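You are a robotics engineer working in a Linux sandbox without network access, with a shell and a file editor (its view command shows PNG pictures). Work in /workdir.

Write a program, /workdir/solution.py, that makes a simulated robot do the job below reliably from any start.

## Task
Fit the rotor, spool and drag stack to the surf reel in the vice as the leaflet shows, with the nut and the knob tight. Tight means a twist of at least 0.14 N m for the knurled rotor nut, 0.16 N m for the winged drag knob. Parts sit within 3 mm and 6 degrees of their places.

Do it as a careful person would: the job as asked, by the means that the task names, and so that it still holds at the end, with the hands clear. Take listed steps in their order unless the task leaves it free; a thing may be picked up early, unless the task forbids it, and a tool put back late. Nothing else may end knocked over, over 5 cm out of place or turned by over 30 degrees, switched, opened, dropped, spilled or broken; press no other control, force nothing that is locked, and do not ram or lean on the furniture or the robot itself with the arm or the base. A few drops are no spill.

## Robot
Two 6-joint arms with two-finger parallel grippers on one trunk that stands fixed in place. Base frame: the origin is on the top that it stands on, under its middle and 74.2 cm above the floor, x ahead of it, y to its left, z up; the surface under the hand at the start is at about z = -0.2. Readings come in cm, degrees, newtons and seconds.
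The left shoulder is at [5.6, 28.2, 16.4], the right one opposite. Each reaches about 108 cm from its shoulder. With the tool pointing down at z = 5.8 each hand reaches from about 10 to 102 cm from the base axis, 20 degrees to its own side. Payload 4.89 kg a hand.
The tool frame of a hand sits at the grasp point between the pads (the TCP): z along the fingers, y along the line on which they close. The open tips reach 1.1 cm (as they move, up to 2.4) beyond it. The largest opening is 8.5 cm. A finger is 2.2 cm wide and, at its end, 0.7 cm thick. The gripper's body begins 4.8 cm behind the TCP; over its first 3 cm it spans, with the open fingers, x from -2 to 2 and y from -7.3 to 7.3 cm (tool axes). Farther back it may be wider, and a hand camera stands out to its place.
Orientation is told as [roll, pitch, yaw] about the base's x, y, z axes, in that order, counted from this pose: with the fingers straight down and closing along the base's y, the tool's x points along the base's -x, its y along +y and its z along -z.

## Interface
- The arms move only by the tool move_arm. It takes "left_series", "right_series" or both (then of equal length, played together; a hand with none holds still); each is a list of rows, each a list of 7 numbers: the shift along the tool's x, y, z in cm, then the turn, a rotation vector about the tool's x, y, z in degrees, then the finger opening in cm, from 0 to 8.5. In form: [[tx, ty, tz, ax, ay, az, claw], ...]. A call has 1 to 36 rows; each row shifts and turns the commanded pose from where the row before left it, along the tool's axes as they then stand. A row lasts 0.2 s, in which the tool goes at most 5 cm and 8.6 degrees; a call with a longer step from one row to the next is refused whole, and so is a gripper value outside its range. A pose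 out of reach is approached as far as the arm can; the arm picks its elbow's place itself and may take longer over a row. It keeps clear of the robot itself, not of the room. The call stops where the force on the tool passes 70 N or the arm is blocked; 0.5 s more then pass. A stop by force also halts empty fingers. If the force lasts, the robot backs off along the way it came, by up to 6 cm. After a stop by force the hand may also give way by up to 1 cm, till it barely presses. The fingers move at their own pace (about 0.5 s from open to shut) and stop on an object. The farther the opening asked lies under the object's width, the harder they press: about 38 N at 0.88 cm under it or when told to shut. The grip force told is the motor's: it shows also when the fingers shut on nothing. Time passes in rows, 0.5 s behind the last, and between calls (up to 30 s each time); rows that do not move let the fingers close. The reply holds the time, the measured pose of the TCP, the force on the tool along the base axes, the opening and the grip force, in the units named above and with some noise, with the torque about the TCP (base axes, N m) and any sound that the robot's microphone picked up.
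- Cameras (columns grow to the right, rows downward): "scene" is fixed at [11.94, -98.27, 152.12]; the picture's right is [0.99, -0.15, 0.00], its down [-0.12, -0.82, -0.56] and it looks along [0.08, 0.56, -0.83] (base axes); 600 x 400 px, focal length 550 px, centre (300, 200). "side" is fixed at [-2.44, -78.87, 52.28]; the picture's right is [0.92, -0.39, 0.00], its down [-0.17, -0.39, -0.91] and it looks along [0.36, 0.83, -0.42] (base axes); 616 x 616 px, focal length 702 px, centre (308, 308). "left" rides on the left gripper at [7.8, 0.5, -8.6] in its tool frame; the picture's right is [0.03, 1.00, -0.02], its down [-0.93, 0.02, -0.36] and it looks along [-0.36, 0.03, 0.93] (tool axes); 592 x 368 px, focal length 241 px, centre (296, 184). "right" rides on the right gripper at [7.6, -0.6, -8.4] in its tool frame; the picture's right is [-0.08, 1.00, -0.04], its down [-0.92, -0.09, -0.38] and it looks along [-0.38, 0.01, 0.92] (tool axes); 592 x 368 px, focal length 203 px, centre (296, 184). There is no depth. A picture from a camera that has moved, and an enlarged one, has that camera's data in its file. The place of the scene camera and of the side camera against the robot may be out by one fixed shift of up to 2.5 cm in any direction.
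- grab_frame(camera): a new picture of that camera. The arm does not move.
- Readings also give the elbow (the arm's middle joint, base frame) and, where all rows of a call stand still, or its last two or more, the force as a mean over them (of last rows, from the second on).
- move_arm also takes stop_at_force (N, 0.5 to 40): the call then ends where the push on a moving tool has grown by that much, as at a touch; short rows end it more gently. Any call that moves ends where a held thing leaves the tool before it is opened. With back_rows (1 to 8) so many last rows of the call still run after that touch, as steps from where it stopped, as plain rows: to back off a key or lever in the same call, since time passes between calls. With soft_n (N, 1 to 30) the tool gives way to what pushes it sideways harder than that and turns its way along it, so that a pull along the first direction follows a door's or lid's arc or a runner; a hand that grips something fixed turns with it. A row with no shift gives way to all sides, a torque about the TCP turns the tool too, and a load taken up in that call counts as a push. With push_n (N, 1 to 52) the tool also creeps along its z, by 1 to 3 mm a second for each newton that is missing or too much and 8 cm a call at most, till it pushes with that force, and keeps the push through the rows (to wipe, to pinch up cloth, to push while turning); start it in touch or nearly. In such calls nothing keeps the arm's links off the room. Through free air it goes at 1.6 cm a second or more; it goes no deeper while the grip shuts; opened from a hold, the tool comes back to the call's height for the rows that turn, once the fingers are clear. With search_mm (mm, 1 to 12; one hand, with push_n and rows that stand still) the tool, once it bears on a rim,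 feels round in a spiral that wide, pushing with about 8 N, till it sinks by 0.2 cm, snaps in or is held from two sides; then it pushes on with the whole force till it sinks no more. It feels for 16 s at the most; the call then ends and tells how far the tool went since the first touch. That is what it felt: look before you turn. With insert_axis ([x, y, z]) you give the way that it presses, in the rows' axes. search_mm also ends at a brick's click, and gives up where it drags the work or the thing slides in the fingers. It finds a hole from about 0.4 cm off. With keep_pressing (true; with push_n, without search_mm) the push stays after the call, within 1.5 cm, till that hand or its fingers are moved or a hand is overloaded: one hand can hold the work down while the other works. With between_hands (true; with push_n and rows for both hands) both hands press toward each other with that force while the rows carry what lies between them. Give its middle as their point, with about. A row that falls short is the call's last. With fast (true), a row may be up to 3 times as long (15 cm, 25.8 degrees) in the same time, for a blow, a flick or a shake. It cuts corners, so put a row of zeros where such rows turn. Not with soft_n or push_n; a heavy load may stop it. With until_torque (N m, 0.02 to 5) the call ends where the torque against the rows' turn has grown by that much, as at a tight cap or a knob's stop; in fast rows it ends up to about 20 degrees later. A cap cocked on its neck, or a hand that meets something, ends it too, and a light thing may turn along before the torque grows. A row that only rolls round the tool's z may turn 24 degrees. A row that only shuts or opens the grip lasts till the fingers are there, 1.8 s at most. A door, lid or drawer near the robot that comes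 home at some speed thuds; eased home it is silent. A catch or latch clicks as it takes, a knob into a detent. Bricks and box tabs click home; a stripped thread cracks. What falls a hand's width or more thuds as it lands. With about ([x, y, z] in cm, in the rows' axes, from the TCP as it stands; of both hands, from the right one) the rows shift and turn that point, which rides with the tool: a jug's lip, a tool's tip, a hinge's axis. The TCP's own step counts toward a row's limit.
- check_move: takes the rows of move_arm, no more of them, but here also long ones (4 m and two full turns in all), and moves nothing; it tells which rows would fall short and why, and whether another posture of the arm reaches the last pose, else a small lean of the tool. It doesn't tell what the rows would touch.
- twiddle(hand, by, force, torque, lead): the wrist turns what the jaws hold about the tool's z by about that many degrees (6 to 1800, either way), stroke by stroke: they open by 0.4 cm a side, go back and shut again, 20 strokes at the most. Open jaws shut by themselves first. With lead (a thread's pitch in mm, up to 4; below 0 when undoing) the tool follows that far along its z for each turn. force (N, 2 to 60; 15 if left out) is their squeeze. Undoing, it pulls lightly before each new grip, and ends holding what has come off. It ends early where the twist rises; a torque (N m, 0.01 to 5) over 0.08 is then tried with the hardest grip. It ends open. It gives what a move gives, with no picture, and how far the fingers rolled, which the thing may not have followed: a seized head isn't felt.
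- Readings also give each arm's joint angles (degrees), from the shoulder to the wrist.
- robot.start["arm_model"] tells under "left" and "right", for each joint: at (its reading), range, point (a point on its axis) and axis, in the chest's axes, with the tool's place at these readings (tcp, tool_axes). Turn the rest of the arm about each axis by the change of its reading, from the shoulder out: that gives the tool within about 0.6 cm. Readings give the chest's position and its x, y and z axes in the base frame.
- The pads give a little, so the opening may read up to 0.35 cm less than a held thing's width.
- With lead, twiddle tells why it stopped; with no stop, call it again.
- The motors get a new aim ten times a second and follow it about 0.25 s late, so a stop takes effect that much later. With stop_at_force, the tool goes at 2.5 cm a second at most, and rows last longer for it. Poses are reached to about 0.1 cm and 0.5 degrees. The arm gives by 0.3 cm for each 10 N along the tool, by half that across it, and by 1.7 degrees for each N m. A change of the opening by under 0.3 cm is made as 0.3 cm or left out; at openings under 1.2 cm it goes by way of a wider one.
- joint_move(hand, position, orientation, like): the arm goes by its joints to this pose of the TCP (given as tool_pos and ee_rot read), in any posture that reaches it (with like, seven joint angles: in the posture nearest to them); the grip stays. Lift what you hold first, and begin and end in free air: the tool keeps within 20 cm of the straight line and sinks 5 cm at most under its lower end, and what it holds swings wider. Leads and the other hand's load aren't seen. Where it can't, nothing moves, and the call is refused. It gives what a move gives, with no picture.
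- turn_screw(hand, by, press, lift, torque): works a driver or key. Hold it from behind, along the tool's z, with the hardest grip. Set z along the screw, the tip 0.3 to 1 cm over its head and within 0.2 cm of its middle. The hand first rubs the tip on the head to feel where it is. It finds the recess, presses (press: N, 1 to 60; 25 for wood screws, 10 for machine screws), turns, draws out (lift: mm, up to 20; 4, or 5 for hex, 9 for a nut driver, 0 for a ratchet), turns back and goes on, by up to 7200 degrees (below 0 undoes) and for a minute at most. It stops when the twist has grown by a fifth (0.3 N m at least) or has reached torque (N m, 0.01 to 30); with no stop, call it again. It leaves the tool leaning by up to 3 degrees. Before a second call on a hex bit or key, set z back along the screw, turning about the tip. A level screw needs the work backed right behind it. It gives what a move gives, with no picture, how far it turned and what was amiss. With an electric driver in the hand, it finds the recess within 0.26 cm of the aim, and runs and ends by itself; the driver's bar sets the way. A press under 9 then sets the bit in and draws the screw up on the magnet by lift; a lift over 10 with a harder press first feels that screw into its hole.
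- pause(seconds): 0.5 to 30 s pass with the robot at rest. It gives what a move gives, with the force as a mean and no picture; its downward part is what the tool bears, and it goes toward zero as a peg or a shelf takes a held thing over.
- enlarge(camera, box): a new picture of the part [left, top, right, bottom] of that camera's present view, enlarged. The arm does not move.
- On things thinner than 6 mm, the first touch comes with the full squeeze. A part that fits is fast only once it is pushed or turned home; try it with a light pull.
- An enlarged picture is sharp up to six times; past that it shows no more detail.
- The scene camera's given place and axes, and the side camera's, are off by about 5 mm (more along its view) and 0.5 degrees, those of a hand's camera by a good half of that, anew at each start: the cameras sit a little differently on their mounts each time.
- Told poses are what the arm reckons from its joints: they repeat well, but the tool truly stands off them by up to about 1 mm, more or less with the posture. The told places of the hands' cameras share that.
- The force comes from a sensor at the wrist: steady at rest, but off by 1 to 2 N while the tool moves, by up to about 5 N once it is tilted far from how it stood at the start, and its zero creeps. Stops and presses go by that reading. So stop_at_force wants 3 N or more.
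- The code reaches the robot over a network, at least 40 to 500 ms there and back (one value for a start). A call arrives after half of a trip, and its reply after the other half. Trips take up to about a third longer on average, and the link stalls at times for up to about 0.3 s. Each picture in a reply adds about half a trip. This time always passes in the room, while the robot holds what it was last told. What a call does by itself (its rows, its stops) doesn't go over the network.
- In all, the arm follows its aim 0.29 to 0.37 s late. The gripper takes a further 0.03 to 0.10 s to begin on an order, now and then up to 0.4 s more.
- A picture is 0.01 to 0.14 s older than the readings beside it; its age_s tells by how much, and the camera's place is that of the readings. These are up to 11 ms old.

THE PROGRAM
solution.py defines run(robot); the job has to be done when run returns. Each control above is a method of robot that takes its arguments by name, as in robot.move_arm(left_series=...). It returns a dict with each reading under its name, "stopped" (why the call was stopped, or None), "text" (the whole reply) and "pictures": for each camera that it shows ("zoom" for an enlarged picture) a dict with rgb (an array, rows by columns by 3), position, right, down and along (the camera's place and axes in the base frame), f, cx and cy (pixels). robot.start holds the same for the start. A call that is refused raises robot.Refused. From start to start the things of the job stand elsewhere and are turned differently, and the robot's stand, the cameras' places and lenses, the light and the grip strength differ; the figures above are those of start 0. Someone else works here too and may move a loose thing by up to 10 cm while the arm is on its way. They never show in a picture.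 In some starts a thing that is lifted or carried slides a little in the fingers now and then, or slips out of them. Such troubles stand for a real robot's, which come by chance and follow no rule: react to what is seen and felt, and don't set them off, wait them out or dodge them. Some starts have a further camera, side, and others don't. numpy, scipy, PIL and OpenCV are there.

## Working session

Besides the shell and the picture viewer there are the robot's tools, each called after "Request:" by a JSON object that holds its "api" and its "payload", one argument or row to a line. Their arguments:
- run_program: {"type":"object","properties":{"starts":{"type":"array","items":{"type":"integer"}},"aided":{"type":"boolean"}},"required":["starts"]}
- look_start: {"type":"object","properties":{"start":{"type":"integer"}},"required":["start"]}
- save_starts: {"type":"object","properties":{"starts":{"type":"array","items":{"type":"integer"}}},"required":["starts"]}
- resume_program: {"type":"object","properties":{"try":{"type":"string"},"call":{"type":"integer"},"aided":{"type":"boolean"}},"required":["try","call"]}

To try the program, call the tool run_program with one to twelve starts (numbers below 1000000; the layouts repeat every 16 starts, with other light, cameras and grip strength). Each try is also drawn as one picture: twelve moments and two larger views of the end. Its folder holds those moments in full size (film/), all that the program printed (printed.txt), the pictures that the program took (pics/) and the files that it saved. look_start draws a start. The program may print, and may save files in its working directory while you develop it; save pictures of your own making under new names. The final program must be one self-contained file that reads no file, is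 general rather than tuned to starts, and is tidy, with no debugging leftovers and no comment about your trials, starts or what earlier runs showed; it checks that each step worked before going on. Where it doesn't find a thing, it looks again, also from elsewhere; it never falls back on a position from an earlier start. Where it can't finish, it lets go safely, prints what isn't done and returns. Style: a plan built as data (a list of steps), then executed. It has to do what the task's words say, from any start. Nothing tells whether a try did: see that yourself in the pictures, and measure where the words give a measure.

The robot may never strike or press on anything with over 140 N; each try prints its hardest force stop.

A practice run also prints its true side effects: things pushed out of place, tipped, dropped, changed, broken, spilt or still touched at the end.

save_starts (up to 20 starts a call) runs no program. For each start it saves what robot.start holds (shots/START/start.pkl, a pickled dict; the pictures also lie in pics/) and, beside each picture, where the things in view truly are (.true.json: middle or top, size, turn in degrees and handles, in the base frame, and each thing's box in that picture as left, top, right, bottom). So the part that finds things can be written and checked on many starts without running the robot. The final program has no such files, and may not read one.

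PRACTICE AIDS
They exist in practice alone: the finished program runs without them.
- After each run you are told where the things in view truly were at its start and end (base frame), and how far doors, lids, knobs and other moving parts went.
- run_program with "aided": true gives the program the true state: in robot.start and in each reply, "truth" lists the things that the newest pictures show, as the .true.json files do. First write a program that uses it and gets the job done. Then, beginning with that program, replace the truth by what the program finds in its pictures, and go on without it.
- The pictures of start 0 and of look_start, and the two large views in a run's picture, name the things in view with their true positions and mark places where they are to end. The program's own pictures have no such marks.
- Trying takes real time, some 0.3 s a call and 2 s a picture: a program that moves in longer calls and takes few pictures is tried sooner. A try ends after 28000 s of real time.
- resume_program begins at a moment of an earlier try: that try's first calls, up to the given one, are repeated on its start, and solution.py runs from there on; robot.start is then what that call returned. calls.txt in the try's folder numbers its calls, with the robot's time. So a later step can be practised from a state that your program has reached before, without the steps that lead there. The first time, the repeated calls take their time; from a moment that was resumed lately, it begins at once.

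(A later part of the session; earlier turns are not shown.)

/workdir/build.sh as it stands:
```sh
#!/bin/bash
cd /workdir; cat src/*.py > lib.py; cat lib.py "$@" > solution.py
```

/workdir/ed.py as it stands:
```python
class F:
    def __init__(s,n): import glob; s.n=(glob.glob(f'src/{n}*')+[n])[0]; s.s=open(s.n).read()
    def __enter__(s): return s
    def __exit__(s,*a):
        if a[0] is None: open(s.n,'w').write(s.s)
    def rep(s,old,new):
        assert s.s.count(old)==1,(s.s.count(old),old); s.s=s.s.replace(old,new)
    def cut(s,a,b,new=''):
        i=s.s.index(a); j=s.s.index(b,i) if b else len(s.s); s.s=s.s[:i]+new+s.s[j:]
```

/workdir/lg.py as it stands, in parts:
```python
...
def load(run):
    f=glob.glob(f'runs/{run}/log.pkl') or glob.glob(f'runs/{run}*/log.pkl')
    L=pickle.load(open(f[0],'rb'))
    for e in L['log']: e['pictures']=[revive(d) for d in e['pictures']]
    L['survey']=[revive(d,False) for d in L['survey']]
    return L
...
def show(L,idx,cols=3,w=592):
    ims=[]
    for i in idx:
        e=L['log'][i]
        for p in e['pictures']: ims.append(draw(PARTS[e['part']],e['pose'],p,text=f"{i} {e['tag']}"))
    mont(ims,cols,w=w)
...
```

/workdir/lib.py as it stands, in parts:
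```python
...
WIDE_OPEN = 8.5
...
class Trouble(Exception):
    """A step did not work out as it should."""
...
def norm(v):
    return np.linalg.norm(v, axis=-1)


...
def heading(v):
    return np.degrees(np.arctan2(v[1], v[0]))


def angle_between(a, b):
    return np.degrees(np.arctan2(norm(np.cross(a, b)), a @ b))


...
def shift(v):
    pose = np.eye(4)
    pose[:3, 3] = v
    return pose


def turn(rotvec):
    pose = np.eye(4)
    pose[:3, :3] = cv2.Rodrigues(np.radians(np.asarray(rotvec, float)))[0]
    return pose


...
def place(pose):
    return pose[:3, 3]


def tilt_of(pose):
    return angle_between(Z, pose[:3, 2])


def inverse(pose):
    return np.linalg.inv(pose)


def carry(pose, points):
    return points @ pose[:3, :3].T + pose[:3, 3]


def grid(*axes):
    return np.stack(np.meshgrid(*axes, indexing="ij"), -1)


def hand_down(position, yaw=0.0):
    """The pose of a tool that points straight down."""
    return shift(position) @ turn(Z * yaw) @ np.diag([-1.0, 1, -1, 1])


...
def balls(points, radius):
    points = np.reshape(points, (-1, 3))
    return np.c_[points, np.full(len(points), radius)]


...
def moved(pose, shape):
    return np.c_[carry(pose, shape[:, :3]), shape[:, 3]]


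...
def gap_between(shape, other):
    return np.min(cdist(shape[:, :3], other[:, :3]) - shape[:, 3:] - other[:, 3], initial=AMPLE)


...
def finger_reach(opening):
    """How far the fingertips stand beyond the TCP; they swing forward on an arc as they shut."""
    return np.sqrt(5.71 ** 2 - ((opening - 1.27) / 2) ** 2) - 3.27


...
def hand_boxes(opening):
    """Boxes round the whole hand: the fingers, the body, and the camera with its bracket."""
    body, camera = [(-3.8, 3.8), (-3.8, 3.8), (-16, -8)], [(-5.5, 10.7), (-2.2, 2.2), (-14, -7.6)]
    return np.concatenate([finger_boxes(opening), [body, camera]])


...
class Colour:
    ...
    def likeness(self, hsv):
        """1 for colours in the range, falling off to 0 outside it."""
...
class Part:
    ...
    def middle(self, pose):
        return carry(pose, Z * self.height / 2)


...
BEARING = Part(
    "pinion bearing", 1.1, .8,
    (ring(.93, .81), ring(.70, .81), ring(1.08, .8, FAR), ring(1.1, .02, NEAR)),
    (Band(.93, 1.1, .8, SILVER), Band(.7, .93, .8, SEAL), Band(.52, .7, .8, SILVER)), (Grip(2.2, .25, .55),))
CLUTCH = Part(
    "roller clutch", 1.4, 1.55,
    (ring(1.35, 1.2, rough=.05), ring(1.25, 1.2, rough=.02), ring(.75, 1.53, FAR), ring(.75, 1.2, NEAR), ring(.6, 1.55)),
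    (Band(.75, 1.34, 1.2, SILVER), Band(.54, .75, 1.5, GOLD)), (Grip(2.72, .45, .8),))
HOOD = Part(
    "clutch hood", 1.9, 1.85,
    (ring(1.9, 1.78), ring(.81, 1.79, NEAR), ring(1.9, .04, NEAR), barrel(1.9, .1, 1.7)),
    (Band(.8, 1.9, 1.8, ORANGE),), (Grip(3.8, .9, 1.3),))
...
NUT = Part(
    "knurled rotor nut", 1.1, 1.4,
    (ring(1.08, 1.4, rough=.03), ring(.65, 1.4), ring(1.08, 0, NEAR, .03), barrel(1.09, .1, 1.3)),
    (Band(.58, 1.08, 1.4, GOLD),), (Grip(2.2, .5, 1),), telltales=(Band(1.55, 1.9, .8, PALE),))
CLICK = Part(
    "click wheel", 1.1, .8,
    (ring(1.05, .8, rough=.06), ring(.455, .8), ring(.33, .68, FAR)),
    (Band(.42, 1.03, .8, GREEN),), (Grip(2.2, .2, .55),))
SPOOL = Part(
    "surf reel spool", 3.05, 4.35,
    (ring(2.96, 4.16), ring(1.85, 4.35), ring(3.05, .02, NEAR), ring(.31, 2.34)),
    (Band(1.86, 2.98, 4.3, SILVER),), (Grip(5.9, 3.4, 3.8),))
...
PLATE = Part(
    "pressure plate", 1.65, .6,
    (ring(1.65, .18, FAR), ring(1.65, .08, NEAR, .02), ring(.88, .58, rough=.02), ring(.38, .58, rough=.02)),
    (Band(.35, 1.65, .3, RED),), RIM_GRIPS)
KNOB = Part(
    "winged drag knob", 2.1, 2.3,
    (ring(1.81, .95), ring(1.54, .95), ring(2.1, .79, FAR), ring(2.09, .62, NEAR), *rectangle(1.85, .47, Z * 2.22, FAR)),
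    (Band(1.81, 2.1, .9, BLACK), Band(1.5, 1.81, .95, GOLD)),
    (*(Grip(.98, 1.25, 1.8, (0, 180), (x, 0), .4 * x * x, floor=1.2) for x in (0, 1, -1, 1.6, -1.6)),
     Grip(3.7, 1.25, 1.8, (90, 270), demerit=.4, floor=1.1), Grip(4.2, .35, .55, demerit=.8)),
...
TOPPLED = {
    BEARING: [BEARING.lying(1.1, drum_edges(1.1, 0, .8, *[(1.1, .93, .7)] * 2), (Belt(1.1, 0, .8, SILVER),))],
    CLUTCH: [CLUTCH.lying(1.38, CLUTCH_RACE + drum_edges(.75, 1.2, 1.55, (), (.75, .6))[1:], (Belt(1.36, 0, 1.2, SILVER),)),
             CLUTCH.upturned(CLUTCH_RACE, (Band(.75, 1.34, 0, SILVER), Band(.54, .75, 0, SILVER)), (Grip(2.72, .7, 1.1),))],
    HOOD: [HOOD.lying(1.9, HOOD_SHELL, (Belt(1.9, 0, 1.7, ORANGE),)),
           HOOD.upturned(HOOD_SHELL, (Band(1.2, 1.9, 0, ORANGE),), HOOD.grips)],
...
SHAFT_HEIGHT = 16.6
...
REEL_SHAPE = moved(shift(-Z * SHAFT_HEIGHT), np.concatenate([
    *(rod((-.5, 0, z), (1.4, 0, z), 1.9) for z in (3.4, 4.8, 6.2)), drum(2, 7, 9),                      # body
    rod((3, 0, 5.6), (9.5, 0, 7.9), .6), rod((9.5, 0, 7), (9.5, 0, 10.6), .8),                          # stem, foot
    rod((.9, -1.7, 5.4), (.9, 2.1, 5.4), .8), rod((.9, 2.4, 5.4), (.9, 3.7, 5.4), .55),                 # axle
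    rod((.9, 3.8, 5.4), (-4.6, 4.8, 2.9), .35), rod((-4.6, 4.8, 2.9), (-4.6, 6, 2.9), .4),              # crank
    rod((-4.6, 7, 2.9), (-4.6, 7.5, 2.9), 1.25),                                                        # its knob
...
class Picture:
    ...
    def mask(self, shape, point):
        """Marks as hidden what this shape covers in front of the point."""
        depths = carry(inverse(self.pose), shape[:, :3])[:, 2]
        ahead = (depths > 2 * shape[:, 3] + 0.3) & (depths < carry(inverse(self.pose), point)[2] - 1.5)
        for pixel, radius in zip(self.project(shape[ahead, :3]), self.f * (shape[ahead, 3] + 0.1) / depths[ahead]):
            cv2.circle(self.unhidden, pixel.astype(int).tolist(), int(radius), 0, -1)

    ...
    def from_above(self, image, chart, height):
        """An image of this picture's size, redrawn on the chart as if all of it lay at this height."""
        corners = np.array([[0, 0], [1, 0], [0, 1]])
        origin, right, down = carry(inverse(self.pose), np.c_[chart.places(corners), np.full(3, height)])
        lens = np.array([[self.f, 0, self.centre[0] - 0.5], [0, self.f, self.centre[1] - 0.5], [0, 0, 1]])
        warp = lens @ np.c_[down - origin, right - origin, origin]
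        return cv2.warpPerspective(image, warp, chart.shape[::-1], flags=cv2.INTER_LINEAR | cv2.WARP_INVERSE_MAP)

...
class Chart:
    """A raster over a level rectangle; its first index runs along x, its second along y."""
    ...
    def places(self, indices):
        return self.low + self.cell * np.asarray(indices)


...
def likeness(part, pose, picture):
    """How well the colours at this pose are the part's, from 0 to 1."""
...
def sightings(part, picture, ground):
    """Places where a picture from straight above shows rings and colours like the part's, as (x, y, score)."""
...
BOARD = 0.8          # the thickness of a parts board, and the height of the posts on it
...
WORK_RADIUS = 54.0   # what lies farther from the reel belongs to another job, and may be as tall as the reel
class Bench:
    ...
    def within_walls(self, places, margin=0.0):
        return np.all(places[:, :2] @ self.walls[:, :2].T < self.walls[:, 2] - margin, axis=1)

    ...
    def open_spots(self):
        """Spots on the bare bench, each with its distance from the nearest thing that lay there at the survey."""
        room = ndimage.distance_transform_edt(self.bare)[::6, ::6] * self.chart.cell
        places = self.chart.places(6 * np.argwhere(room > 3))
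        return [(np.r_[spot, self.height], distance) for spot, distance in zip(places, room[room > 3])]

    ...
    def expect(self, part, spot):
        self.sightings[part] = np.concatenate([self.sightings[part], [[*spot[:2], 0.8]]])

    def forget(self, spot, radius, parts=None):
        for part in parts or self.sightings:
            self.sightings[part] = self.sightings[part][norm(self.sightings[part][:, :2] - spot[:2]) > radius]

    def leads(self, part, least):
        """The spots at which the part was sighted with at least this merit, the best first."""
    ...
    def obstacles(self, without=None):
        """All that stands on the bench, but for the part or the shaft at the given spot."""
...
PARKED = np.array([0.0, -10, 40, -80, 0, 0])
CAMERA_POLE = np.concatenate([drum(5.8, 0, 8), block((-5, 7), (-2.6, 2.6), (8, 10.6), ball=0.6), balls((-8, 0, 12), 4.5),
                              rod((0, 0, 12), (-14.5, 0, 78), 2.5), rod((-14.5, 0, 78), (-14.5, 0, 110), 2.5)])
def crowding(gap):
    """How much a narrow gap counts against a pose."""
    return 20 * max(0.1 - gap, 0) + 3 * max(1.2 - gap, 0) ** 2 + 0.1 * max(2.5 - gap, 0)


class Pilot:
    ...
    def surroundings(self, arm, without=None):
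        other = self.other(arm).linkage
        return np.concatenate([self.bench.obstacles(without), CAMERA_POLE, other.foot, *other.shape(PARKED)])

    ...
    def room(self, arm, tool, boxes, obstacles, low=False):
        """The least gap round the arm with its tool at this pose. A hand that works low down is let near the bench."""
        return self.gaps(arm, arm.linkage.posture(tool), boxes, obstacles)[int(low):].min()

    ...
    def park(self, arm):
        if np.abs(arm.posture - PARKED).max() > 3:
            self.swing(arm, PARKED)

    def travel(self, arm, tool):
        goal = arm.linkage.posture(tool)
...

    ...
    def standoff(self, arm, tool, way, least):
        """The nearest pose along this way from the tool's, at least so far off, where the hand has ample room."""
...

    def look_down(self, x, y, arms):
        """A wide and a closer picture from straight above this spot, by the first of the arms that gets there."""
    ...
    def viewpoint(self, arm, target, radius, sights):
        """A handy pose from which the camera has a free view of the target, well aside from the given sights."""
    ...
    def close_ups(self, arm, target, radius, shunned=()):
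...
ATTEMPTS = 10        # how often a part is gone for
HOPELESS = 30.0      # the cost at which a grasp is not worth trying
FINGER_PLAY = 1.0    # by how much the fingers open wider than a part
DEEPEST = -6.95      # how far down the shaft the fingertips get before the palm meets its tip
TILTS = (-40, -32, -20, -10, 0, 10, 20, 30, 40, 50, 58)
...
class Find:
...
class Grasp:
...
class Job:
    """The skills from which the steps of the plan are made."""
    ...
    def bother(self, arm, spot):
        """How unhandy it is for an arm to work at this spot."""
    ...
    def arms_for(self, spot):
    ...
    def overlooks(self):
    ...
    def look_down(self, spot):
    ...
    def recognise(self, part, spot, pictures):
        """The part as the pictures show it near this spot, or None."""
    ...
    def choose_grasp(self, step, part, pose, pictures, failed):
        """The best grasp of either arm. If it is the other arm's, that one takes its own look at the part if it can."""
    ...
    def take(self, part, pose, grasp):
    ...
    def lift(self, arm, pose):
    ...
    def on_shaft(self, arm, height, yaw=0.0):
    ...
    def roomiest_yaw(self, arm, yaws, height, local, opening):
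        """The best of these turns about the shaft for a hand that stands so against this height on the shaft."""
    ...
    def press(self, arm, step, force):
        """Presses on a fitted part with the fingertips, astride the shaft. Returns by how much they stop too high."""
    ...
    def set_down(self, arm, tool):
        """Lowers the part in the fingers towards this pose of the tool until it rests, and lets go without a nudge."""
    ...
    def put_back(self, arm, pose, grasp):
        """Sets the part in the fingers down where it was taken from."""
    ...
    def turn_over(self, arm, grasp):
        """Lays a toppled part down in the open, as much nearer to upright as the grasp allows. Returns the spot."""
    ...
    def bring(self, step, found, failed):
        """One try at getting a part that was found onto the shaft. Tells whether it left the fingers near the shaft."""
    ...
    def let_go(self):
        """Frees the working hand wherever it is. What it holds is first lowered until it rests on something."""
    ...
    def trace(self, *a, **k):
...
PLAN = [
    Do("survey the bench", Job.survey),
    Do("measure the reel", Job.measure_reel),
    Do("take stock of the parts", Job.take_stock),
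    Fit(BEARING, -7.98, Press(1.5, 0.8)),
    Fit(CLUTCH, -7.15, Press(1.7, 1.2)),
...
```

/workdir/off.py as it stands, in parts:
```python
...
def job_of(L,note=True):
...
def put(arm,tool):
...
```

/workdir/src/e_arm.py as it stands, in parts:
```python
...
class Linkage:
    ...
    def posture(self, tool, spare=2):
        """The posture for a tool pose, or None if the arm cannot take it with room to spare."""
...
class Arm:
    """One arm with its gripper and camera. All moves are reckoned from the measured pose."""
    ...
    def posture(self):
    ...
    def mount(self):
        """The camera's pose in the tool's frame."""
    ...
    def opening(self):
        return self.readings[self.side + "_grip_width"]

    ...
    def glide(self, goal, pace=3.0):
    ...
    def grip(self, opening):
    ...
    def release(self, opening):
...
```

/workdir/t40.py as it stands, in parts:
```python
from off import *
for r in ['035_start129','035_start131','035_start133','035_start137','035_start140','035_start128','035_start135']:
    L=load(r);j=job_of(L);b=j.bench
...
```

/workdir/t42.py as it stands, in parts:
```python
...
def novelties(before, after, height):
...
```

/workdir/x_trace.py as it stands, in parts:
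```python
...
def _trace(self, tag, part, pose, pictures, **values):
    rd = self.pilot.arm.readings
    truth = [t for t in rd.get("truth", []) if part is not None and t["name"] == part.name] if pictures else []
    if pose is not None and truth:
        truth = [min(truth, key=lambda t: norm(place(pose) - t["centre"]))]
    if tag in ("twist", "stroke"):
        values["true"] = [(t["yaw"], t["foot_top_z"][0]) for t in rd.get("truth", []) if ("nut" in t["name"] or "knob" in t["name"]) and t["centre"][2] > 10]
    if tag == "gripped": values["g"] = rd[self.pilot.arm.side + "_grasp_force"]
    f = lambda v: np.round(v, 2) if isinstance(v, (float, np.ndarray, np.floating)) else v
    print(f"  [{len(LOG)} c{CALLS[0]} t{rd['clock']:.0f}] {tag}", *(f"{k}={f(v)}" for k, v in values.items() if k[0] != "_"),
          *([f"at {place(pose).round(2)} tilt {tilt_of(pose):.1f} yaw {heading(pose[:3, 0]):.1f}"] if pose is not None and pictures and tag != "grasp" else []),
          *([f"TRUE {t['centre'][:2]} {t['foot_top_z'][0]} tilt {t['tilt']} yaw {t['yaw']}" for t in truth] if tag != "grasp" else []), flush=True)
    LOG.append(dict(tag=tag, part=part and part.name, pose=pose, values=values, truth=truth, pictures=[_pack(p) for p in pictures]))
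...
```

View /workdir/m.png

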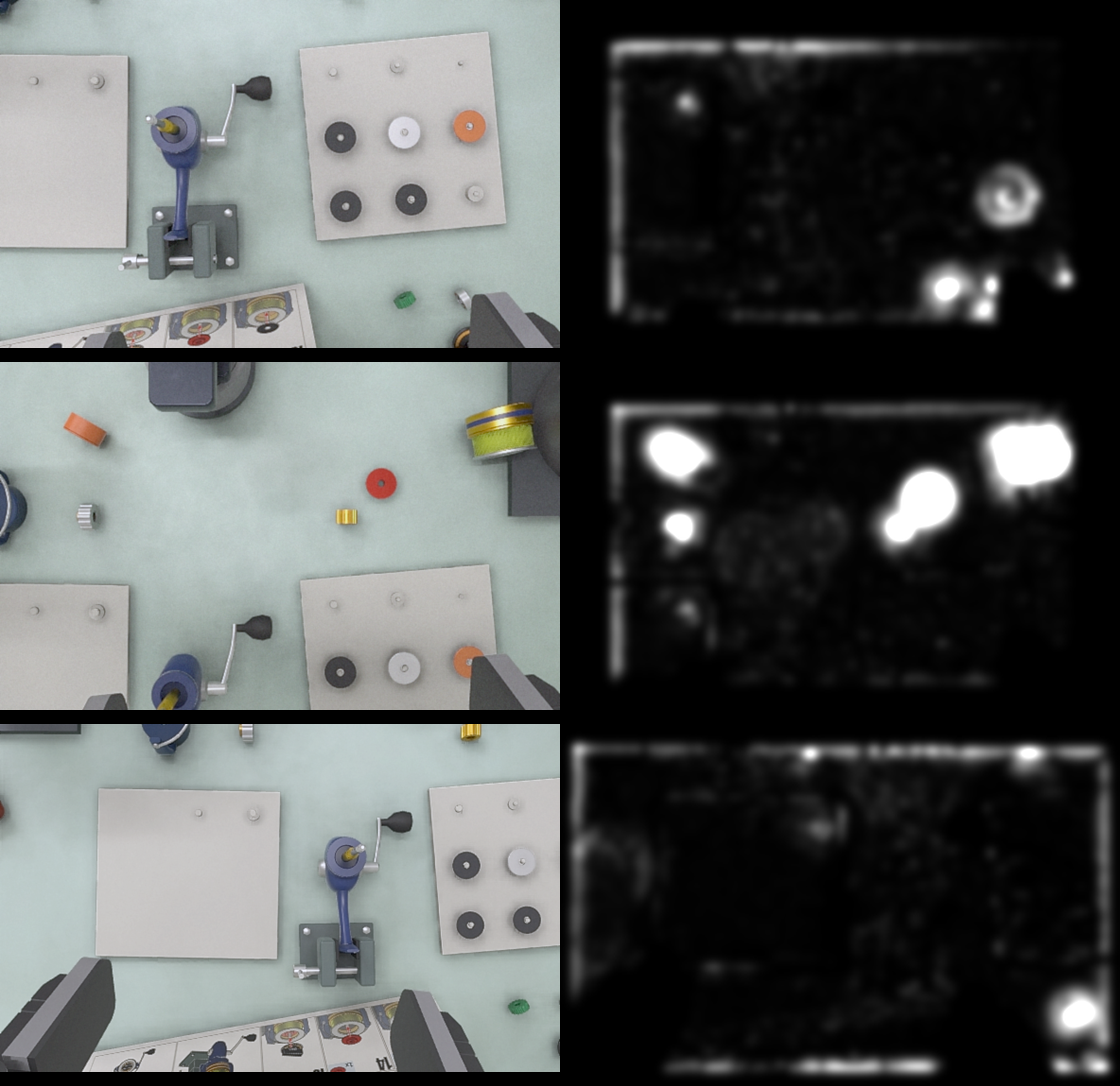

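```bash
cd /workdir && python - <<'E'
from ed import F
with F('c') as f:
    f.rep('''@dataclass
class Camera:''','''def novelties(before, after, ground):
    """Places where something has turned up between two pictures from the same spot above, as (x, y, score)."""
    chart, pair = Chart(place(after.pose) - 34, place(after.pose) + 34, 0.15), (before, after)
    shown = ndimage.binary_erosion(np.all([p.from_above(p.unhidden, chart, ground) for p in pair], axis=0), iterations=3)
    flats = [np.log(p.from_above(cv2.GaussianBlur(p.colours, (0, 0), 1.0), chart, ground) / 160 + 0.1) for p in pair]
    old, new = (flat - cv2.GaussianBlur(flat, (0, 0), 8) for flat in flats * shown[..., None])
    change = new - np.clip(new, cv2.erode(old, None), cv2.dilate(old, None))
    score = cv2.GaussianBlur(np.minimum(4 * np.minimum(norm(change), norm(new)), 1.2), (0, 0), 4)
    peaks = (score > 0.25) & (score == ndimage.maximum_filter(score, 31))
    return np.c_[chart.places(np.argwhere(peaks)), score[peaks]]


@dataclass
class Camera:''')
with F('d') as f:
    f.cut("    def note(self, picture):","    def expect(",'''    def add_sightings(self, part, seen):
        seen = seen[self.within_walls(seen) & (norm(seen[:, :2] - place(self.reel)[:2]) < WORK_RADIUS)]
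        self.sightings[part] = np.concatenate([self.sightings[part], seen])

    def note(self, picture):
        """Adds the parts that a picture from above seems to show."""
        picture.mask(np.concatenate([moved(self.reel, REEL_SHAPE), *self.fitted]), place(self.reel) - Z * 12)
        for part in set(self.loose):
            self.add_sightings(part, sightings(part, picture, self.height + BOARD))

''')
    f.rep("        self.sightings[part] = np.concatenate([self.sightings[part], [[*spot[:2], 0.8]]])","        self.add_sightings(part, np.array([[*spot[:2], 0.8]]))")
    f.rep('''        lowest = pose[2, 3] - part.bands[0].outer * np.sin(np.radians(tilt_of(pose)))
''','''        lowest = pose[2, 3] - part.footing * np.sin(np.radians(tilt_of(pose)))
''')
with F('b2') as f:
    f.rep('''    def lying(self''','''    @property
    def on_its_side(self):
        return 0 < tilt_of(self.stance) < 110

    @property
    def footing(self):
        """Half the width of what it stands on."""
        return 0.5 if self.on_its_side else self.bands[0].outer

    def lying(self''')
    f.rep('''        asides = 0.75 * (self.radius - 0.65 * self.height)''','''        asides = 0.75 * max(self.radius - 0.65 * self.height, 0)''')
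with F('g') as f:
    f.rep('''SURVEY_ROUNDS =''','''LAYING_TILTS = (-47, 66)
SURVEY_ROUNDS =''')
    f.cut("    swing: float        # by how much","class Job:",'''    swing: float = None   # for a part that has to be laid down again: by how much the hand then tilts back


def righting_swing(part, local, tilt):
    """The change of the hand's tilt that brings a toppled part nearer to upright, or 0 if there is none."""
    swing = -np.sign(tilt) * part.swing
    gain = tilt_of(part.stance) - tilt_of(local @ turn(Y * swing) @ inverse(local) @ part.stance)
    return swing if gain > 80 and LAYING_TILTS[0] <= tilt + swing <= LAYING_TILTS[1] else 0


''')
    f.rep('''    def look_down(self, spot):
        pictures = self.pilot.look_down(*spot[:2], self.arms_for(spot))
''','''    def look_down(self, spot, arms=None):
        pictures = self.pilot.look_down(*spot[:2], arms or self.arms_for(spot))
''')
    f.rep('''    def peer_at(self, spot):''','''    def look_for_changes(self, part, before):
        """Takes a picture of the survey again. Whatever is new in it may be the part."""
        for after in self.look_down(place(before.pose), [arm for arm in self.pilot.arms if arm.camera is before.camera])[1:]:
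            self.bench.add_sightings(part, novelties(before, after, self.bench.height + BOARD))
            self.trace("changes", None, None, [after], n=novelties(before, after, self.bench.height + BOARD).round(1).tolist())

    def peer_at(self, spot):''')
    f.cut("        colour = np.mean([likeness(part, pose, picture) for picture in pictures])","    # -------- taking it",'''        colour = np.mean([likeness(part, pose, picture) for picture in pictures])
        if part.on_its_side:
            pose = min((pose @ part.stance @ turn(Z * roll) @ inverse(part.stance) for roll in range(-90, 90)), key=tilt_of)
        self.trace("inspect", part, pose, pictures, support=support, colour=colour, foot=pose[2, 3] - self.bench.height, stance=tilt_of(part.stance))
        rests = -0.4 < pose[2, 3] - self.bench.height < 2.2 and tilt_of(pose) < 50
        if not rests or support < 0.6 or support * colour < part.recognised_at:
            return None
        if part.radius * np.radians(tilt_of(pose)) < 0.2:
            pose = shift(part.middle(pose) - Z * part.height / 2) @ turn(Z * heading(pose[:3, 0]))
            pose[2, 3] = min(pose[2, 3], self.bench.height + 2 * BOARD)
        return Find(support * colour ** 0.3, part, pose, pictures)

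    def inspect(self, arms, guises, spot, shunned=()):
        """Looks closely at a spot, with the first of the arms that can. Returns the best find of a part's guises, or None."""
        for arm in arms:
            with contextlib.suppress(Trouble):
                pictures = self.pilot.close_ups(arm, spot + Z * guises[0].height / 2, guises[0].radius, shunned)
                finds = [self.recognise(part, spot, pictures) for part in guises]
                return max(filter(None, finds), key=lambda find: find.merit, default=None)
        return None

    def inspect_again(self, arms, guises, found):
        """Takes a better look at a find. A part on its side is viewed from its ends, which tell which way round it lies."""
        broadside = [(found.pose @ turn(X * slant))[:3, :3] @ -Z for slant in range(-45, 46, 15) if found.part.on_its_side]
        return self.inspect(arms, guises, place(found.pose), broadside)

    def spots_to_try(self, part, last_seen):
        """Where the part may be: first by the pictures at hand, then by new ones, the nearest to its last place first."""
        yield from self.bench.leads(part, 0.45)[:4]
        for before in sorted(self.bench.pictures[1::2], key=lambda picture: norm(place(picture.pose) - last_seen)):
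            self.look_for_changes(part, before)
            yield from self.bench.leads(part, 0.4)[:2]
        for spot in sorted(self.overlooks(), key=lambda spot: norm(spot - last_seen[:2])):
            self.look_down(spot)
            yield from self.bench.leads(part, 0.4)[:2]
        for spot in carry(self.bench.reel, grid([-3, 1, 5], [-3, 3], [-SHAFT_HEIGHT]).reshape(-1, 3)):
            self.peer_at(spot)
            yield from [lead for lead in self.bench.leads(part, 0.2) if norm(lead - spot) < 7][:1]
        yield from self.bench.leads(part, 0.15)[:6]

    def find(self, part, guises, last_seen):
        """The part in one of its guises, or None."""
        tried = []
        for spot in self.spots_to_try(part, last_seen):
            self.bench.forget(spot, 1.6, [part])
            if sum(norm(spot - other) < 1.6 for other in tried) < 2:
                tried.append(spot)
                found = self.inspect(self.arms_for(spot), guises, spot)
                if found and (found.part.toppled or norm((place(found.pose) - spot)[:2]) > 1.2):
                    found = self.inspect_again(self.arms_for(spot), guises, found)
                if found:
                    return found
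        return None

''')
    f.cut("                    swing = righting_swing(part, local, tilt)","    def best_grasp",'''                    cost = grip.demerit + 0.6 * (FINGER_PLAY - play) + effort + 3 * repeats
                    grasp = Grasp(cost + max(tilt / 45, -tilt / 15), arm, grip, local, grip.width + play)
                    upward = (inverse(local) @ part.stance)[:3, 2]
                    if not part.toppled or (upward[0] > 0 and upward[2] < 0.05 and play):
                        yield grasp
                    if part.toppled:
                        swing = righting_swing(part, local, tilt) if play else 0
                        yield replace(grasp, cost=cost + 3 if swing else grasp.cost + 5, swing=swing)

''')
    f.rep("Grasp(HOPELESS, arm, None, None, 0, 0)","Grasp(HOPELESS, arm, None, None, 0)")
    f.rep("if step.yaw is not None and not part.toppled:","if step.yaw is not None:")
    f.rep('''            best = min(best, grasp, key=lambda grasp: grasp.cost)
''','''            if part.toppled and grasp.swing is None:
                grasp.cost += 2 * self.sidelong_way(arm, step, inverse(part.stance) @ grasp.local, grasp.opening)[0]
            best = min(best, grasp, key=lambda grasp: grasp.cost)
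''')
    f.rep('''    def choose_grasp(self, step, part, pose, pictures, failed):''','''    def choose_grasp(self, step, found, failed):''')
    f.rep('''        clutter = self.clutter(part, pose, pictures)
        grasp = min(''','''        part, pose = found.part, found.pose
        clutter = self.clutter(part, pose, found.pictures)
        grasp = min(''')
    f.rep('''(found := self.inspect([grasp.arm], [part], place(pose))):
            pose = found.pose
''','''(again := self.inspect_again([grasp.arm], [part], found)):
            pose = again.pose
''')
    f.rep('self.trace("grasp", part, pose, pictures,','self.trace("grasp", part, pose, found.pictures,')
    f.rep('''    def foot_height(self, arm):''','''    def sidelong_way(self, arm, step, local, opening):
        """For a hand that holds a part from the side: how awkward it is at best, at which turn, and how low the foot gets."""
        height = max(step.seat, -1 - carry(local, Z * finger_reach(opening))[2]) + 1.3
        yaw = self.roomiest_yaw(arm, range(0, 360, 10), height, local, opening)

        def awkwardness(foot):
            return self.awkwardness(arm, self.on_shaft(arm, foot, yaw) @ local, opening)

        at_best = awkwardness(height)
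        while height > step.seat and awkwardness(height - 0.3) < 3:
            height -= 0.3
        return at_best, yaw, height

    def foot_height(self, arm):''')
    f.rep('''        yaws = range(0, 360, 15) if step.yaw is None else [step.yaw]
        yaw = self.yaws[part] = self.roomiest_yaw(arm, yaws, step.seat, inverse(held), arm.opening + FINGER_PLAY)
''','''        if angle_between(-Z, held[:3, 2]) > TILTS[-1] + 1:
            _, yaw, limit = self.sidelong_way(arm, step, inverse(held), arm.opening + FINGER_PLAY)
        else:
            yaws = range(0, 360, 15) if step.yaw is None else [step.yaw]
            yaw, limit = self.roomiest_yaw(arm, yaws, step.seat, inverse(held), arm.opening + FINGER_PLAY), -np.inf
        self.yaws[part] = yaw
''')
    f.rep("lowest = max(step.seat - 0.15, DEEPEST - fingertips)","lowest = max(step.seat - 0.15, DEEPEST - fingertips, limit)")
    f.cut("        obstacles, boxes = self.pilot.surroundings(arm), hand_boxes(WIDE_OPEN)\n        spots","    def sees_seated",'''        obstacles, boxes = self.pilot.surroundings(arm), hand_boxes(grasp.opening + FINGER_PLAY)

        def demerit(spot, room):
            apart = gap_between(moved(shift(spot), balls(Z * 6, 6)), obstacles)
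            return norm(spot - place(self.bench.reel)) / 30 + self.bother(arm, spot) - min(room, 7) / 3 - apart / 4

        def cramp(stand):
            return sum(crowding(self.pilot.room(arm, stand @ laid @ shift(-Z * off), boxes, obstacles, low=True) - 2)
                       for off in (0, 8))

        spots = sorted(self.bench.open_spots(), key=lambda open_spot: demerit(*open_spot))[:40]
        stands = [(demerit(spot, room), shift(spot) @ turn(Z * yaw)) for spot, room in spots for yaw in range(0, 360, 30)]
        costs = [cost + cramp(stand) for cost, stand in stands]
        if min(costs, default=np.inf) > HOPELESS / 2:
            raise Trouble("there is no open place on the bench")
        stand = stands[np.argmin(costs)][1]
        self.trace("laying", arm.load[0], stand, [], cost=min(costs), cramp=cramp(stand), at=place(stand))
        self.set_down(arm, stand @ laid)
        return place(stand)

''')
    f.rep("self.choose_grasp(step, part, pose, found.pictures, failed)","self.choose_grasp(step, found, failed)")
    f.rep('''            if part.toppled:
                self.bench.expect(step.part, self.turn_over(grasp.arm, grasp))
                return False
''','''            if grasp.swing is not None:
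                self.bench.expect(step.part, self.turn_over(grasp.arm, grasp))
                return False
''')
    f.rep('''            self.take(part, pose, grasp)
''','''            self.take(step.part, pose @ part.stance, grasp)
''')
    f.rep('''self.put_back(grasp.arm, pose, grasp)
''','''self.put_back(grasp.arm, pose @ part.stance, pose @ grasp.local)
''')
    f.rep('''    def put_back(self, arm, pose, grasp):
        """Sets the part in the fingers down where it was taken from."""
        tool = pose @ grasp.local
''','''    def put_back(self, arm, pose, tool):
        """Sets the part in the fingers down where it was taken from."""
''')
    f.rep("self.bench.forget(place(pose), part.radius + 0.7)","self.bench.forget(part.middle(pose), part.radius + 0.7)")
    f.cut("        part, failed, last_seen = step.part","            arm = self.pilot.arm\n            last_seen",'''        part, failed, last_seen = step.part, [], place(self.bench.reel)
        found = self.find(part, [part], last_seen)
        for attempt in range(ATTEMPTS):
            if attempt or not found:
                found = self.find(part, [part, *TOPPLED.get(part, [])], last_seen)
            if not found:
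                raise Trouble(f"the {part.name} is nowhere to be seen")
            at_the_shaft = self.bring(step, found, failed)
''')
E
./build.sh x_trace.py
cat > t43.py <<'E'
# offline kinematic rehearsal of toppled recoveries
from off import *
import time,collections
rng=np.random.default_rng(int(sys.argv[1]))
def play(self,poses,**o):
    for p in poses: assert self.linkage.posture(p,spare=-1) is not None
    put(self,poses[-1]);self.readings[self.side+'_grip_width']=max(self.claw,W[0] if self.claw<W[0] and W[1] else 0);self.readings[self.side+'_grasp_force']=20
Arm.play=play
W=[0,False]
Job.clutter=lambda *a:balls([],0);Job.inspect_again=lambda *a:None;Job.check_load=lambda *a:0
def approach(self,part,pose,grasp):
    arm,tool=grasp.arm,pose@grasp.local;hover=tool@shift(-Z*(part.height-grasp.grip.low+.9));arm.claw=grasp.opening;W[:]=grasp.grip.width,True
    self.pilot.travel(arm,self.pilot.standoff(arm,hover,-tool[:3,2],5));arm.glide(tool)
Job.approach=approach
def tr(self,tag,part,pose,pics,**v):
    if tag=='grasp': print(f" [{v['side'][0]} {v['kind']} c{v['cost']:.1f} t{v['tilt']:.0f} sw{v['swing']}]",end='')
    if tag=='laying': print(f" lay c{v['cost']:.1f} {v['at'][:2]}",end='')
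    if tag=='down': print(f" down {v['foot']:.1f}",end='')
Job.trace=tr
for r in sys.argv[2:]:
    L=load('035_start'+r);j=job_of(L);b=j.bench
    for a in j.pilot.arms: put(a,a.linkage.tool(PARKED))
    for step in PLAN:
        if not isinstance(step,Fit): continue
        l=b.leads(step.part,.3)
        if l: b.forget(l[0],step.part.radius+.7)
        for g in TOPPLED.get(step.part,[]):
            while True:
                pose=shift(np.r_[place(b.reel)[:2]+rng.uniform(-1,1,2)*[18,25],b.height])@turn(Z*rng.uniform(0,360))
                if gap_between(moved(pose,g.body),np.concatenate([b.obstacles(),CAMERA_POLE]+[a.linkage.foot for a in j.pilot.arms]))>0.2: break
            print(r,g.name[-6:],int(tilt_of(g.stance)),place(pose)[:2].round(),end='');t=time.time()
            for a in j.arms_for(place(pose)):
                v=j.pilot.viewpoint(a,place(pose),g.radius,[])
                if v is not None: j.pilot.travel(a,v);break
            ok=j.bring(step,Find(1,g,pose,[]),[])
            try:
                if ok: j.press(j.pilot.arm,step,10)
                else: j.pilot.park(j.pilot.arm)
            except Trouble as e: print('AFTER',e);put(j.pilot.arm,j.pilot.arm.linkage.tool(PARKED))
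            b.sightings[step.part]=np.empty((0,3))
            print(' %.0fs'%(time.time()-t))
        b.mount(step.part,b.reel@shift(Z*step.seat))
E
(python t43.py 1 131 133 > /tmp/a.txt 2>&1 &) ; python t43.py 2 140 137; sleep 5; cat /tmp/a.txt
```

```text
140 earing 90 [ 18. -10.] [l Dab c9.1 t0 sw0] 9s
140 clutch 90 [12.  5.] [l Grip c0.9 t0 swNone] down -0.8 down -3.7 5s
140 clutch 180 [ 16. -22.] [l Grip c3.0 t50 sw-90] lay c-1.2 [13. 21.] 3s
140 h hood 90 [24.  8.] [l Dab c9.0 t0 sw0] 13s
140 h hood 180 [20. 21.] [l Grip c3.1 t32 sw90] lay c-0.9 [ 7. 24.] 6s
140 or nut 90 [ 34. -20.] [r Grip c2.2 t10 swNone] down -0.8 down -0.8 5s
140  wheel 90 [16. 19.] [r Grip c1.8 t20 swNone] down -0.8 down -1.5 7s
140  spool 92 [25. 19.] [r Grip c2.2 t10 swNone] down -0.8 down -3.4 8s
140  spool 180 [ 12. -23.] [r Grip c3.0 t32 sw90] lay c-1.3 [ 49. -33.] 12s
140  plate 180 [25. 20.] [r Grip c3.1 t40 sw104] lay c-1.2 [  4. -15.] 4s
137 earing 90 [31. 58.] [l Grip c0.1 t0 swNone] down -0.8 down -6.1 4s
137 clutch 90 [23. 18.] [l Grip c0.2 t0 swNone] down -0.8 down -6.1 11s
137 clutch 180 [21. 10.] [l Grip c3.1 t50 sw-90] lay c-1.2 [40. 75.] 13s
137 h hood 90 [20. 32.] [l Grip c6.7 t30 sw0] lay c-1.2 [40. 75.] 11s
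137 h hood 180 [35. 57.] [l Grip c3.0 t32 sw90] lay c-1.2 [40. 75.] 4s
137 or nut 90 [27. 55.] [l Grip c5.3 t10 sw0] lay c-1.2 [40. 75.] 8s
137  wheel 90 [17. 24.] [l Grip c5.6 t20 sw0] lay c-1.3 [16. 24.] 12s
137  spool 92 [47. 15.] [l Grip c1.8 t10 swNone] down -0.8 down -3.7 10s
137  spool 180 [52. 31.] [l Grip c5.2 t0 sw0] lay c-1.2 [40. 75.] 10s
137  plate 180 [19. 28.] [l Grip c3.1 t58 sw-104] lay c-1.3 [16. 24.] 11s
/workdir/lib.py:1128: UserWarning: Gimbal lock detected. Setting third angle to zero since it is not possible to uniquely determine all angles.
  stopped = self.play([*poses, poses[-1]], **options)
/workdir/lib.py:1146: UserWarning: Gimbal lock detected. Setting third angle to zero since it is not possible to uniquely determine all angles.
  return self.play(self.line(goal, pace), stop_at_force=force) is not None
/workdir/lib.py:1154: UserWarning: Gimbal lock detected. Setting third angle to zero since it is not possible to uniquely determine all angles.
  self.play([self.tool] * 2)
131 earing 90 [ 48. -11.] [r Grip c3.6 t0 swNone] down -0.8 down -4.9 12s
131 clutch 90 [15. 11.] [r Grip c0.2 t0 swNone] down -0.8 down -6.4 7s
131 clutch 180 [26. 13.] [r Grip c3.1 t32 sw90] lay c-1.5 [13. 15.] 4s
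131 h hood 90 [ 30. -20.] [r Grip c0.2 t0 swNone] down -0.8 down -4.9 2s
131 h hood 180 [ 21. -13.] [r Grip c3.0 t50 sw-90] lay c-1.5 [13. 15.] 4s
131 or nut 90 [24. -2.] [r Dab c9.3 t0 sw0] 12s
131  wheel 90 [48. 10.] [l Grip c1.7 t10 swNone] down -0.8 down -1.1 5s
131  spool 92 [ 24. -18.] [l Grip c1.8 t10 swNone] down -0.8 down -3.7 5s
131  spool 180 [ 32. -20.] [r Grip c3.0 t50 sw-90] lay c-1.6 [ 16. -12.] 4s
131  plate 180 [15.  0.] [r Grip c3.1 t58 sw-104] lay c-1.6 [ 16. -12.] 4s
133 earing 90 [31. 13.] [l Grip c0.2 t0 swNone] down -0.8 down -7.0 4s
133 clutch 90 [38. 10.] [l Grip c0.2 t0 swNone] down -0.8 down -7.3 4s
133 clutch 180 [17.  4.] [l Grip c3.1 t32 sw90] lay c-1.1 [40. 69.] 5s
133 h hood 90 [20.  1.] [l Grip c1.0 t10 swNone] down -0.8 down -6.2 5s
133 h hood 180 [19. 39.] [l Grip c3.1 t58 sw-90] lay c-1.2 [40. 66.] 4s
133 or nut 90 [40.  3.] [l Grip c1.8 t20 swNone] down -0.8 down -1.8 5s
133  wheel 90 [16. 19.] [l Grip c5.3 t10 sw0] lay c-1.4 [13. 12.] 7s
133  spool 92 [35.  9.] [l Grip c2.1 t10 swNone] down -0.8 down -3.4 5s
133  spool 180 [10. 13.] [l Grip c3.0 t32 sw90] lay c-1.4 [13. 12.] 4s
133  plate 180 [36. 33.] [l Grip c3.1 t40 sw104] lay c-1.4 [13. 12.] 4s/workdir/lib.py:1128: UserWarning: Gimbal lock detected. Setting third angle to zero since it is not possible to uniquely determine all angles.
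  stopped = self.play([*poses, poses[-1]], **options)
/workdir/lib.py:1146: UserWarning: Gimbal lock detected. Setting third angle to zero since it is not possible to uniquely determine all angles.
  return self.play(self.line(goal, pace), stop_at_force=force) is not None
/workdir/lib.py:1154: UserWarning: Gimbal lock detected. Setting third angle to zero since it is not possible to uniquely determine all angles.
  self.play([self.tool] * 2)
```

```bash
cd /workdir; cat > x15.py <<'E'
# experiment: the first try at each part ends with it toppled somewhere
_bring = Job.bring; _done = set()
def _topple(job, step, found, failed):
    part = step.part
    if part in _done or part not in DROP: return _bring(job, step, found, failed)
    _done.add(part); b = job.bench
    rng = np.random.default_rng(int(abs(found.pose[0, 3]) * 1e4))
    g0 = Job.grasps
    Job.grasps = lambda s, *a: [replace(g, cost=g.grip.demerit + (40 + np.degrees(np.arcsin(g.local[2, 0]))) / 10) for g in g0(s, *a) if type(g.grip) is not Dab and g.opening > g.grip.width + .7]
    try: grasp, pose = job.choose_grasp(step, found, [])
    finally: Job.grasps = g0
    try:
        job.approach(part, pose, grasp); job.take(part, pose, grasp); job.lift(grasp.arm, pose)
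        arm = grasp.arm; o = job.pilot.surroundings(arm); t0 = np.degrees(np.arcsin(grasp.local[2, 0]))
        over = part in (PLATE, KNOB) or (part in (CLUTCH, HOOD, SPOOL) and rng.random() < .6)
        tilt = 100 if over else min(t0 + 90, 100); h = 11 if tilt > 90 else 7 if tilt > 66 else part.radius + 1.3
        for _ in range(3000):
            tool = hand_down(np.r_[place(b.reel)[:2] + rng.uniform(-1, 1, 2) * [18, 28], b.height + h + 1], rng.uniform(0, 360)) @ turn(Y * tilt)
            if job.pilot.room(arm, tool, hand_boxes(8.5), o, low=True) > 2.3 and job.pilot.room(arm, tool @ shift(-Z * 8), hand_boxes(8.5), o, low=True) > 2.3 and gap_between(balls(carry(tool, Z * 2) - Z * h, part.radius), o) > 1: break
        job.pilot.travel(arm, job.pilot.standoff(arm, tool, Z, 5)); arm.glide(tool, 1.5); arm.release(8.5)
        arm.glide(shift(Z * 6) @ tool)
        print("TOPPLED", part.name, round(tilt - t0), place(tool).round(1))
    except Trouble as e:
        print("TOPPLE FAILED", e)
        if grasp.arm.load: job.let_go()
    return False
Job.bring = _topple
DROP = (BEARING, CLUTCH, HOOD, NUT, CLICK, SPOOL, PLATE, KNOB)
E
./build.sh x15.py x_trace.py && python -c "import solution"
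```

```text
(no output)
```

Request:
{"api": "run_program", "payload": {
  "starts": [131,140,133,128],
  "aided": true
}}

```text
start 131: the program ran to its end; ended at 2343 s after 1059 calls; force stops 0; side effects: none; picture: runs/037_start131/film.png
truly, at the start (base frame, cm): pinion bearing middle [25.9, -11.1, 0.7], turned -91.0 degrees; roller clutch middle [40.3, -39.0, -0.1], turned -4.0 degrees; clutch hood middle [30.5, -35.4, 0.0], turned -11.0 degrees; surf reel rotor middle [15.0, -20.9, 2.0], turned 0.0 degrees; click wheel middle [47.9, 35.0, -0.5], turned 94.0 degrees; surf reel spool middle [18.8, -1.8, 1.3], turned 171.0 degrees; carbon drag disc middle [32.1, 14.3, 0.8], turned -72.0 degrees; steel drag disc middle [31.6, 20.8, 0.8], turned 86.0 degrees; carbon drag disc middle [38.5, 21.5, 0.8], turned -97.0 degrees; bronze drag disc middle [31.0, 27.6, 0.8], turned 82.0 degrees; carbon drag disc middle [39.2, 14.8, 0.8], turned 99.0 degrees; pressure plate middle [38.0, 28.2, 1.0], turned 86.0 degrees; knurled rotor nut middle [15.9, 5.3, -0.2], turned -37.0 degrees; winged drag knob middle [57.3, 24.6, 0.2], turned -77.0 degrees; leaflet middle [60.6, -8.5, 12.3], turned -80.0 degrees; white parts board middle [33.1, -19.0, -0.1], turned -91.0 degrees
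truly, at the end (base frame, cm): pinion bearing middle [31.8, -1.2, 8.1], turned 76.0 degrees; roller clutch middle [31.9, -1.2, 9.3], turned 78.0 degrees; clutch hood middle [31.9, -1.2, 9.0], turned -119.0 degrees; surf reel rotor middle [32.6, -1.2, 11.3], turned -90.0 degrees; click wheel middle [31.8, -1.2, 12.3], turned -64.0 degrees; surf reel spool middle [31.8, -1.3, 12.7], turned -165.0 degrees; steel drag disc middle [31.9, -1.2, 13.3], turned 51.0 degrees; carbon drag disc middle [31.8, -1.2, 13.4], turned -141.0 degrees; bronze drag disc middle [31.8, -1.2, 13.6], turned 76.0 degrees; carbon drag disc middle [31.9, -1.3, 13.1], turned 75.0 degrees; pressure plate middle [31.9, -1.2, 14.1], turned 53.0 degrees; winged drag knob middle [27.8, 22.5, 1.1], turned -42.0 degrees

start 140: the program ran to its end; ended at 2397 s after 1113 calls; force stops 0; side effects: none; picture: runs/037_start140/film.png
truly, at the start (base frame, cm): pinion bearing middle [15.9, -19.6, 0.9], turned 171.0 degrees; roller clutch middle [13.5, 7.2, 0.5], turned 173.0 degrees; clutch hood middle [27.2, -17.0, 1.5], turned 130.0 degrees; surf reel rotor middle [34.0, -12.0, 3.4], turned 26.0 degrees; click wheel middle [39.5, 35.3, 0.1], turned -113.0 degrees; surf reel spool middle [22.9, -12.5, 2.7], turned -179.0 degrees; carbon drag disc middle [36.9, 18.8, 1.4], turned -112.0 degrees; steel drag disc middle [35.9, 12.1, 1.4], turned -117.0 degrees; carbon drag disc middle [31.0, 26.5, 1.4], turned -116.0 degrees; bronze drag disc middle [30.0, 19.9, 1.4], turned 72.0 degrees; carbon drag disc middle [29.0, 13.2, 1.4], turned -118.0 degrees; pressure plate middle [38.0, 25.4, 1.6], turned 70.0 degrees; knurled rotor nut middle [23.8, 16.5, 1.2], turned 40.0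 degrees; winged drag knob middle [5.6, 10.7, 0.9], turned 29.0 degrees; leaflet middle [56.5, 8.4, 13.0], turned -80.0 degrees; white parts board middle [27.3, -20.2, 0.5], turned -59.0 degrees
truly, at the end (base frame, cm): pinion bearing middle [26.9, -0.2, 8.7], turned -28.0 degrees; roller clutch middle [26.9, -0.2, 9.9], turned -43.0 degrees; clutch hood middle [26.8, -0.2, 9.7], turned -21.0 degrees; surf reel rotor middle [27.7, -0.1, 11.9], turned -82.0 degrees; click wheel middle [26.9, -0.2, 12.9], turned 109.0 degrees; surf reel spool middle [26.9, -0.2, 13.3], turned -1.0 degrees; carbon drag disc middle [26.9, -0.2, 14.4], turned -148.0 degrees; carbon drag disc middle [26.8, -0.2, 13.8], turned 72.0 degrees; bronze drag disc middle [26.9, -0.2, 14.2], turned 35.0 degrees; carbon drag disc middle [26.9, -0.2, 14.1], turned 46.0 degrees; pressure plate middle [26.8, -0.2, 14.8], turned -140.0 degrees; knurled rotor nut middle [26.9, -0.2, 11.8], turned -25.0 degrees; winged drag knob middle [17.7, -10.9, 0.9], turned -174.0 degrees

start 133: the program ran to its end; ended at 1614 s after 639 calls; force stops 0; side effects: none; picture: runs/037_start133/film.png
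truly, at the start (base frame, cm): pinion bearing middle [22.6, 14.8, 1.1], turned -94.0 degrees; roller clutch middle [44.6, -9.4, 0.3], turned 143.0 degrees; clutch hood middle [38.8, -0.9, 1.3], turned 152.0 degrees; surf reel rotor middle [9.4, 20.8, 2.4], turned 60.0 degrees; click wheel middle [15.0, 30.9, -0.1], turned -125.0 degrees; surf reel spool middle [28.5, -1.5, 2.5], turned -120.0 degrees; carbon drag disc middle [39.0, 41.7, 1.2], turned -83.0 degrees; steel drag disc middle [37.6, 48.3, 1.2], turned 96.0 degrees; carbon drag disc middle [30.8, 46.9, 1.2], turned -79.0 degrees; bronze drag disc middle [32.0, 40.4, 1.2], turned -60.0 degrees; carbon drag disc middle [29.6, 53.5, 1.2], turned 92.0 degrees; pressure plate middle [36.4, 54.9, 1.4], turned 106.0 degrees; knurled rotor nut middle [28.9, 60.9, 0.2], turned 130.0 degrees; winged drag knob middle [21.7, 23.7, 0.7], turned 164.0 degrees; white parts board middle [29.4, 6.5, 0.3], turned -94.0 degrees; leaflet middle [54.2, 24.0, 12.8], turned -91.0 degrees
truly, at the end (base frame, cm):

start 128: the program ran to its end; ended at 300 s after 132 calls; force stops 0; side effects: dg clutch on the floor; picture: runs/037_start128/film.png
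truly, at the start (base frame, cm): pinion bearing middle [23.6, -10.8, 0.4], turned -33.0 degrees; roller clutch middle [33.2, -3.6, 0.0], turned -152.0 degrees; clutch hood middle [37.7, -36.6, 0.1], turned -1.0 degrees; surf reel rotor middle [39.2, -17.2, 2.9], turned 160.0 degrees; click wheel middle [43.8, 10.5, -0.4], turned 13.0 degrees; surf reel spool middle [25.3, -20.1, 2.2], turned -43.0 degrees; carbon drag disc middle [29.8, 13.8, 0.9], turned -92.0 degrees; steel drag disc middle [28.2, 20.2, 0.9], turned 109.0 degrees; carbon drag disc middle [35.1, 21.8, 0.9], turned -87.0 degrees; bronze drag disc middle [26.7, 26.8, 0.9], turned 98.0 degrees; carbon drag disc middle [36.6, 15.3, 0.9], turned 118.0 degrees; pressure plate middle [33.6, 28.4, 1.1], turned -63.0 degrees; knurled rotor nut middle [26.6, -4.6, -0.1], turned 18.0 degrees; winged drag knob middle [36.9, 38.9, 0.3], turned -111.0 degrees; leaflet middle [60.1, 1.0, 12.4], turned -81.0 degrees; white parts board middle [31.6, -20.3, 0.0], turned -85.0 degrees
truly, at the end (base frame, cm):
```

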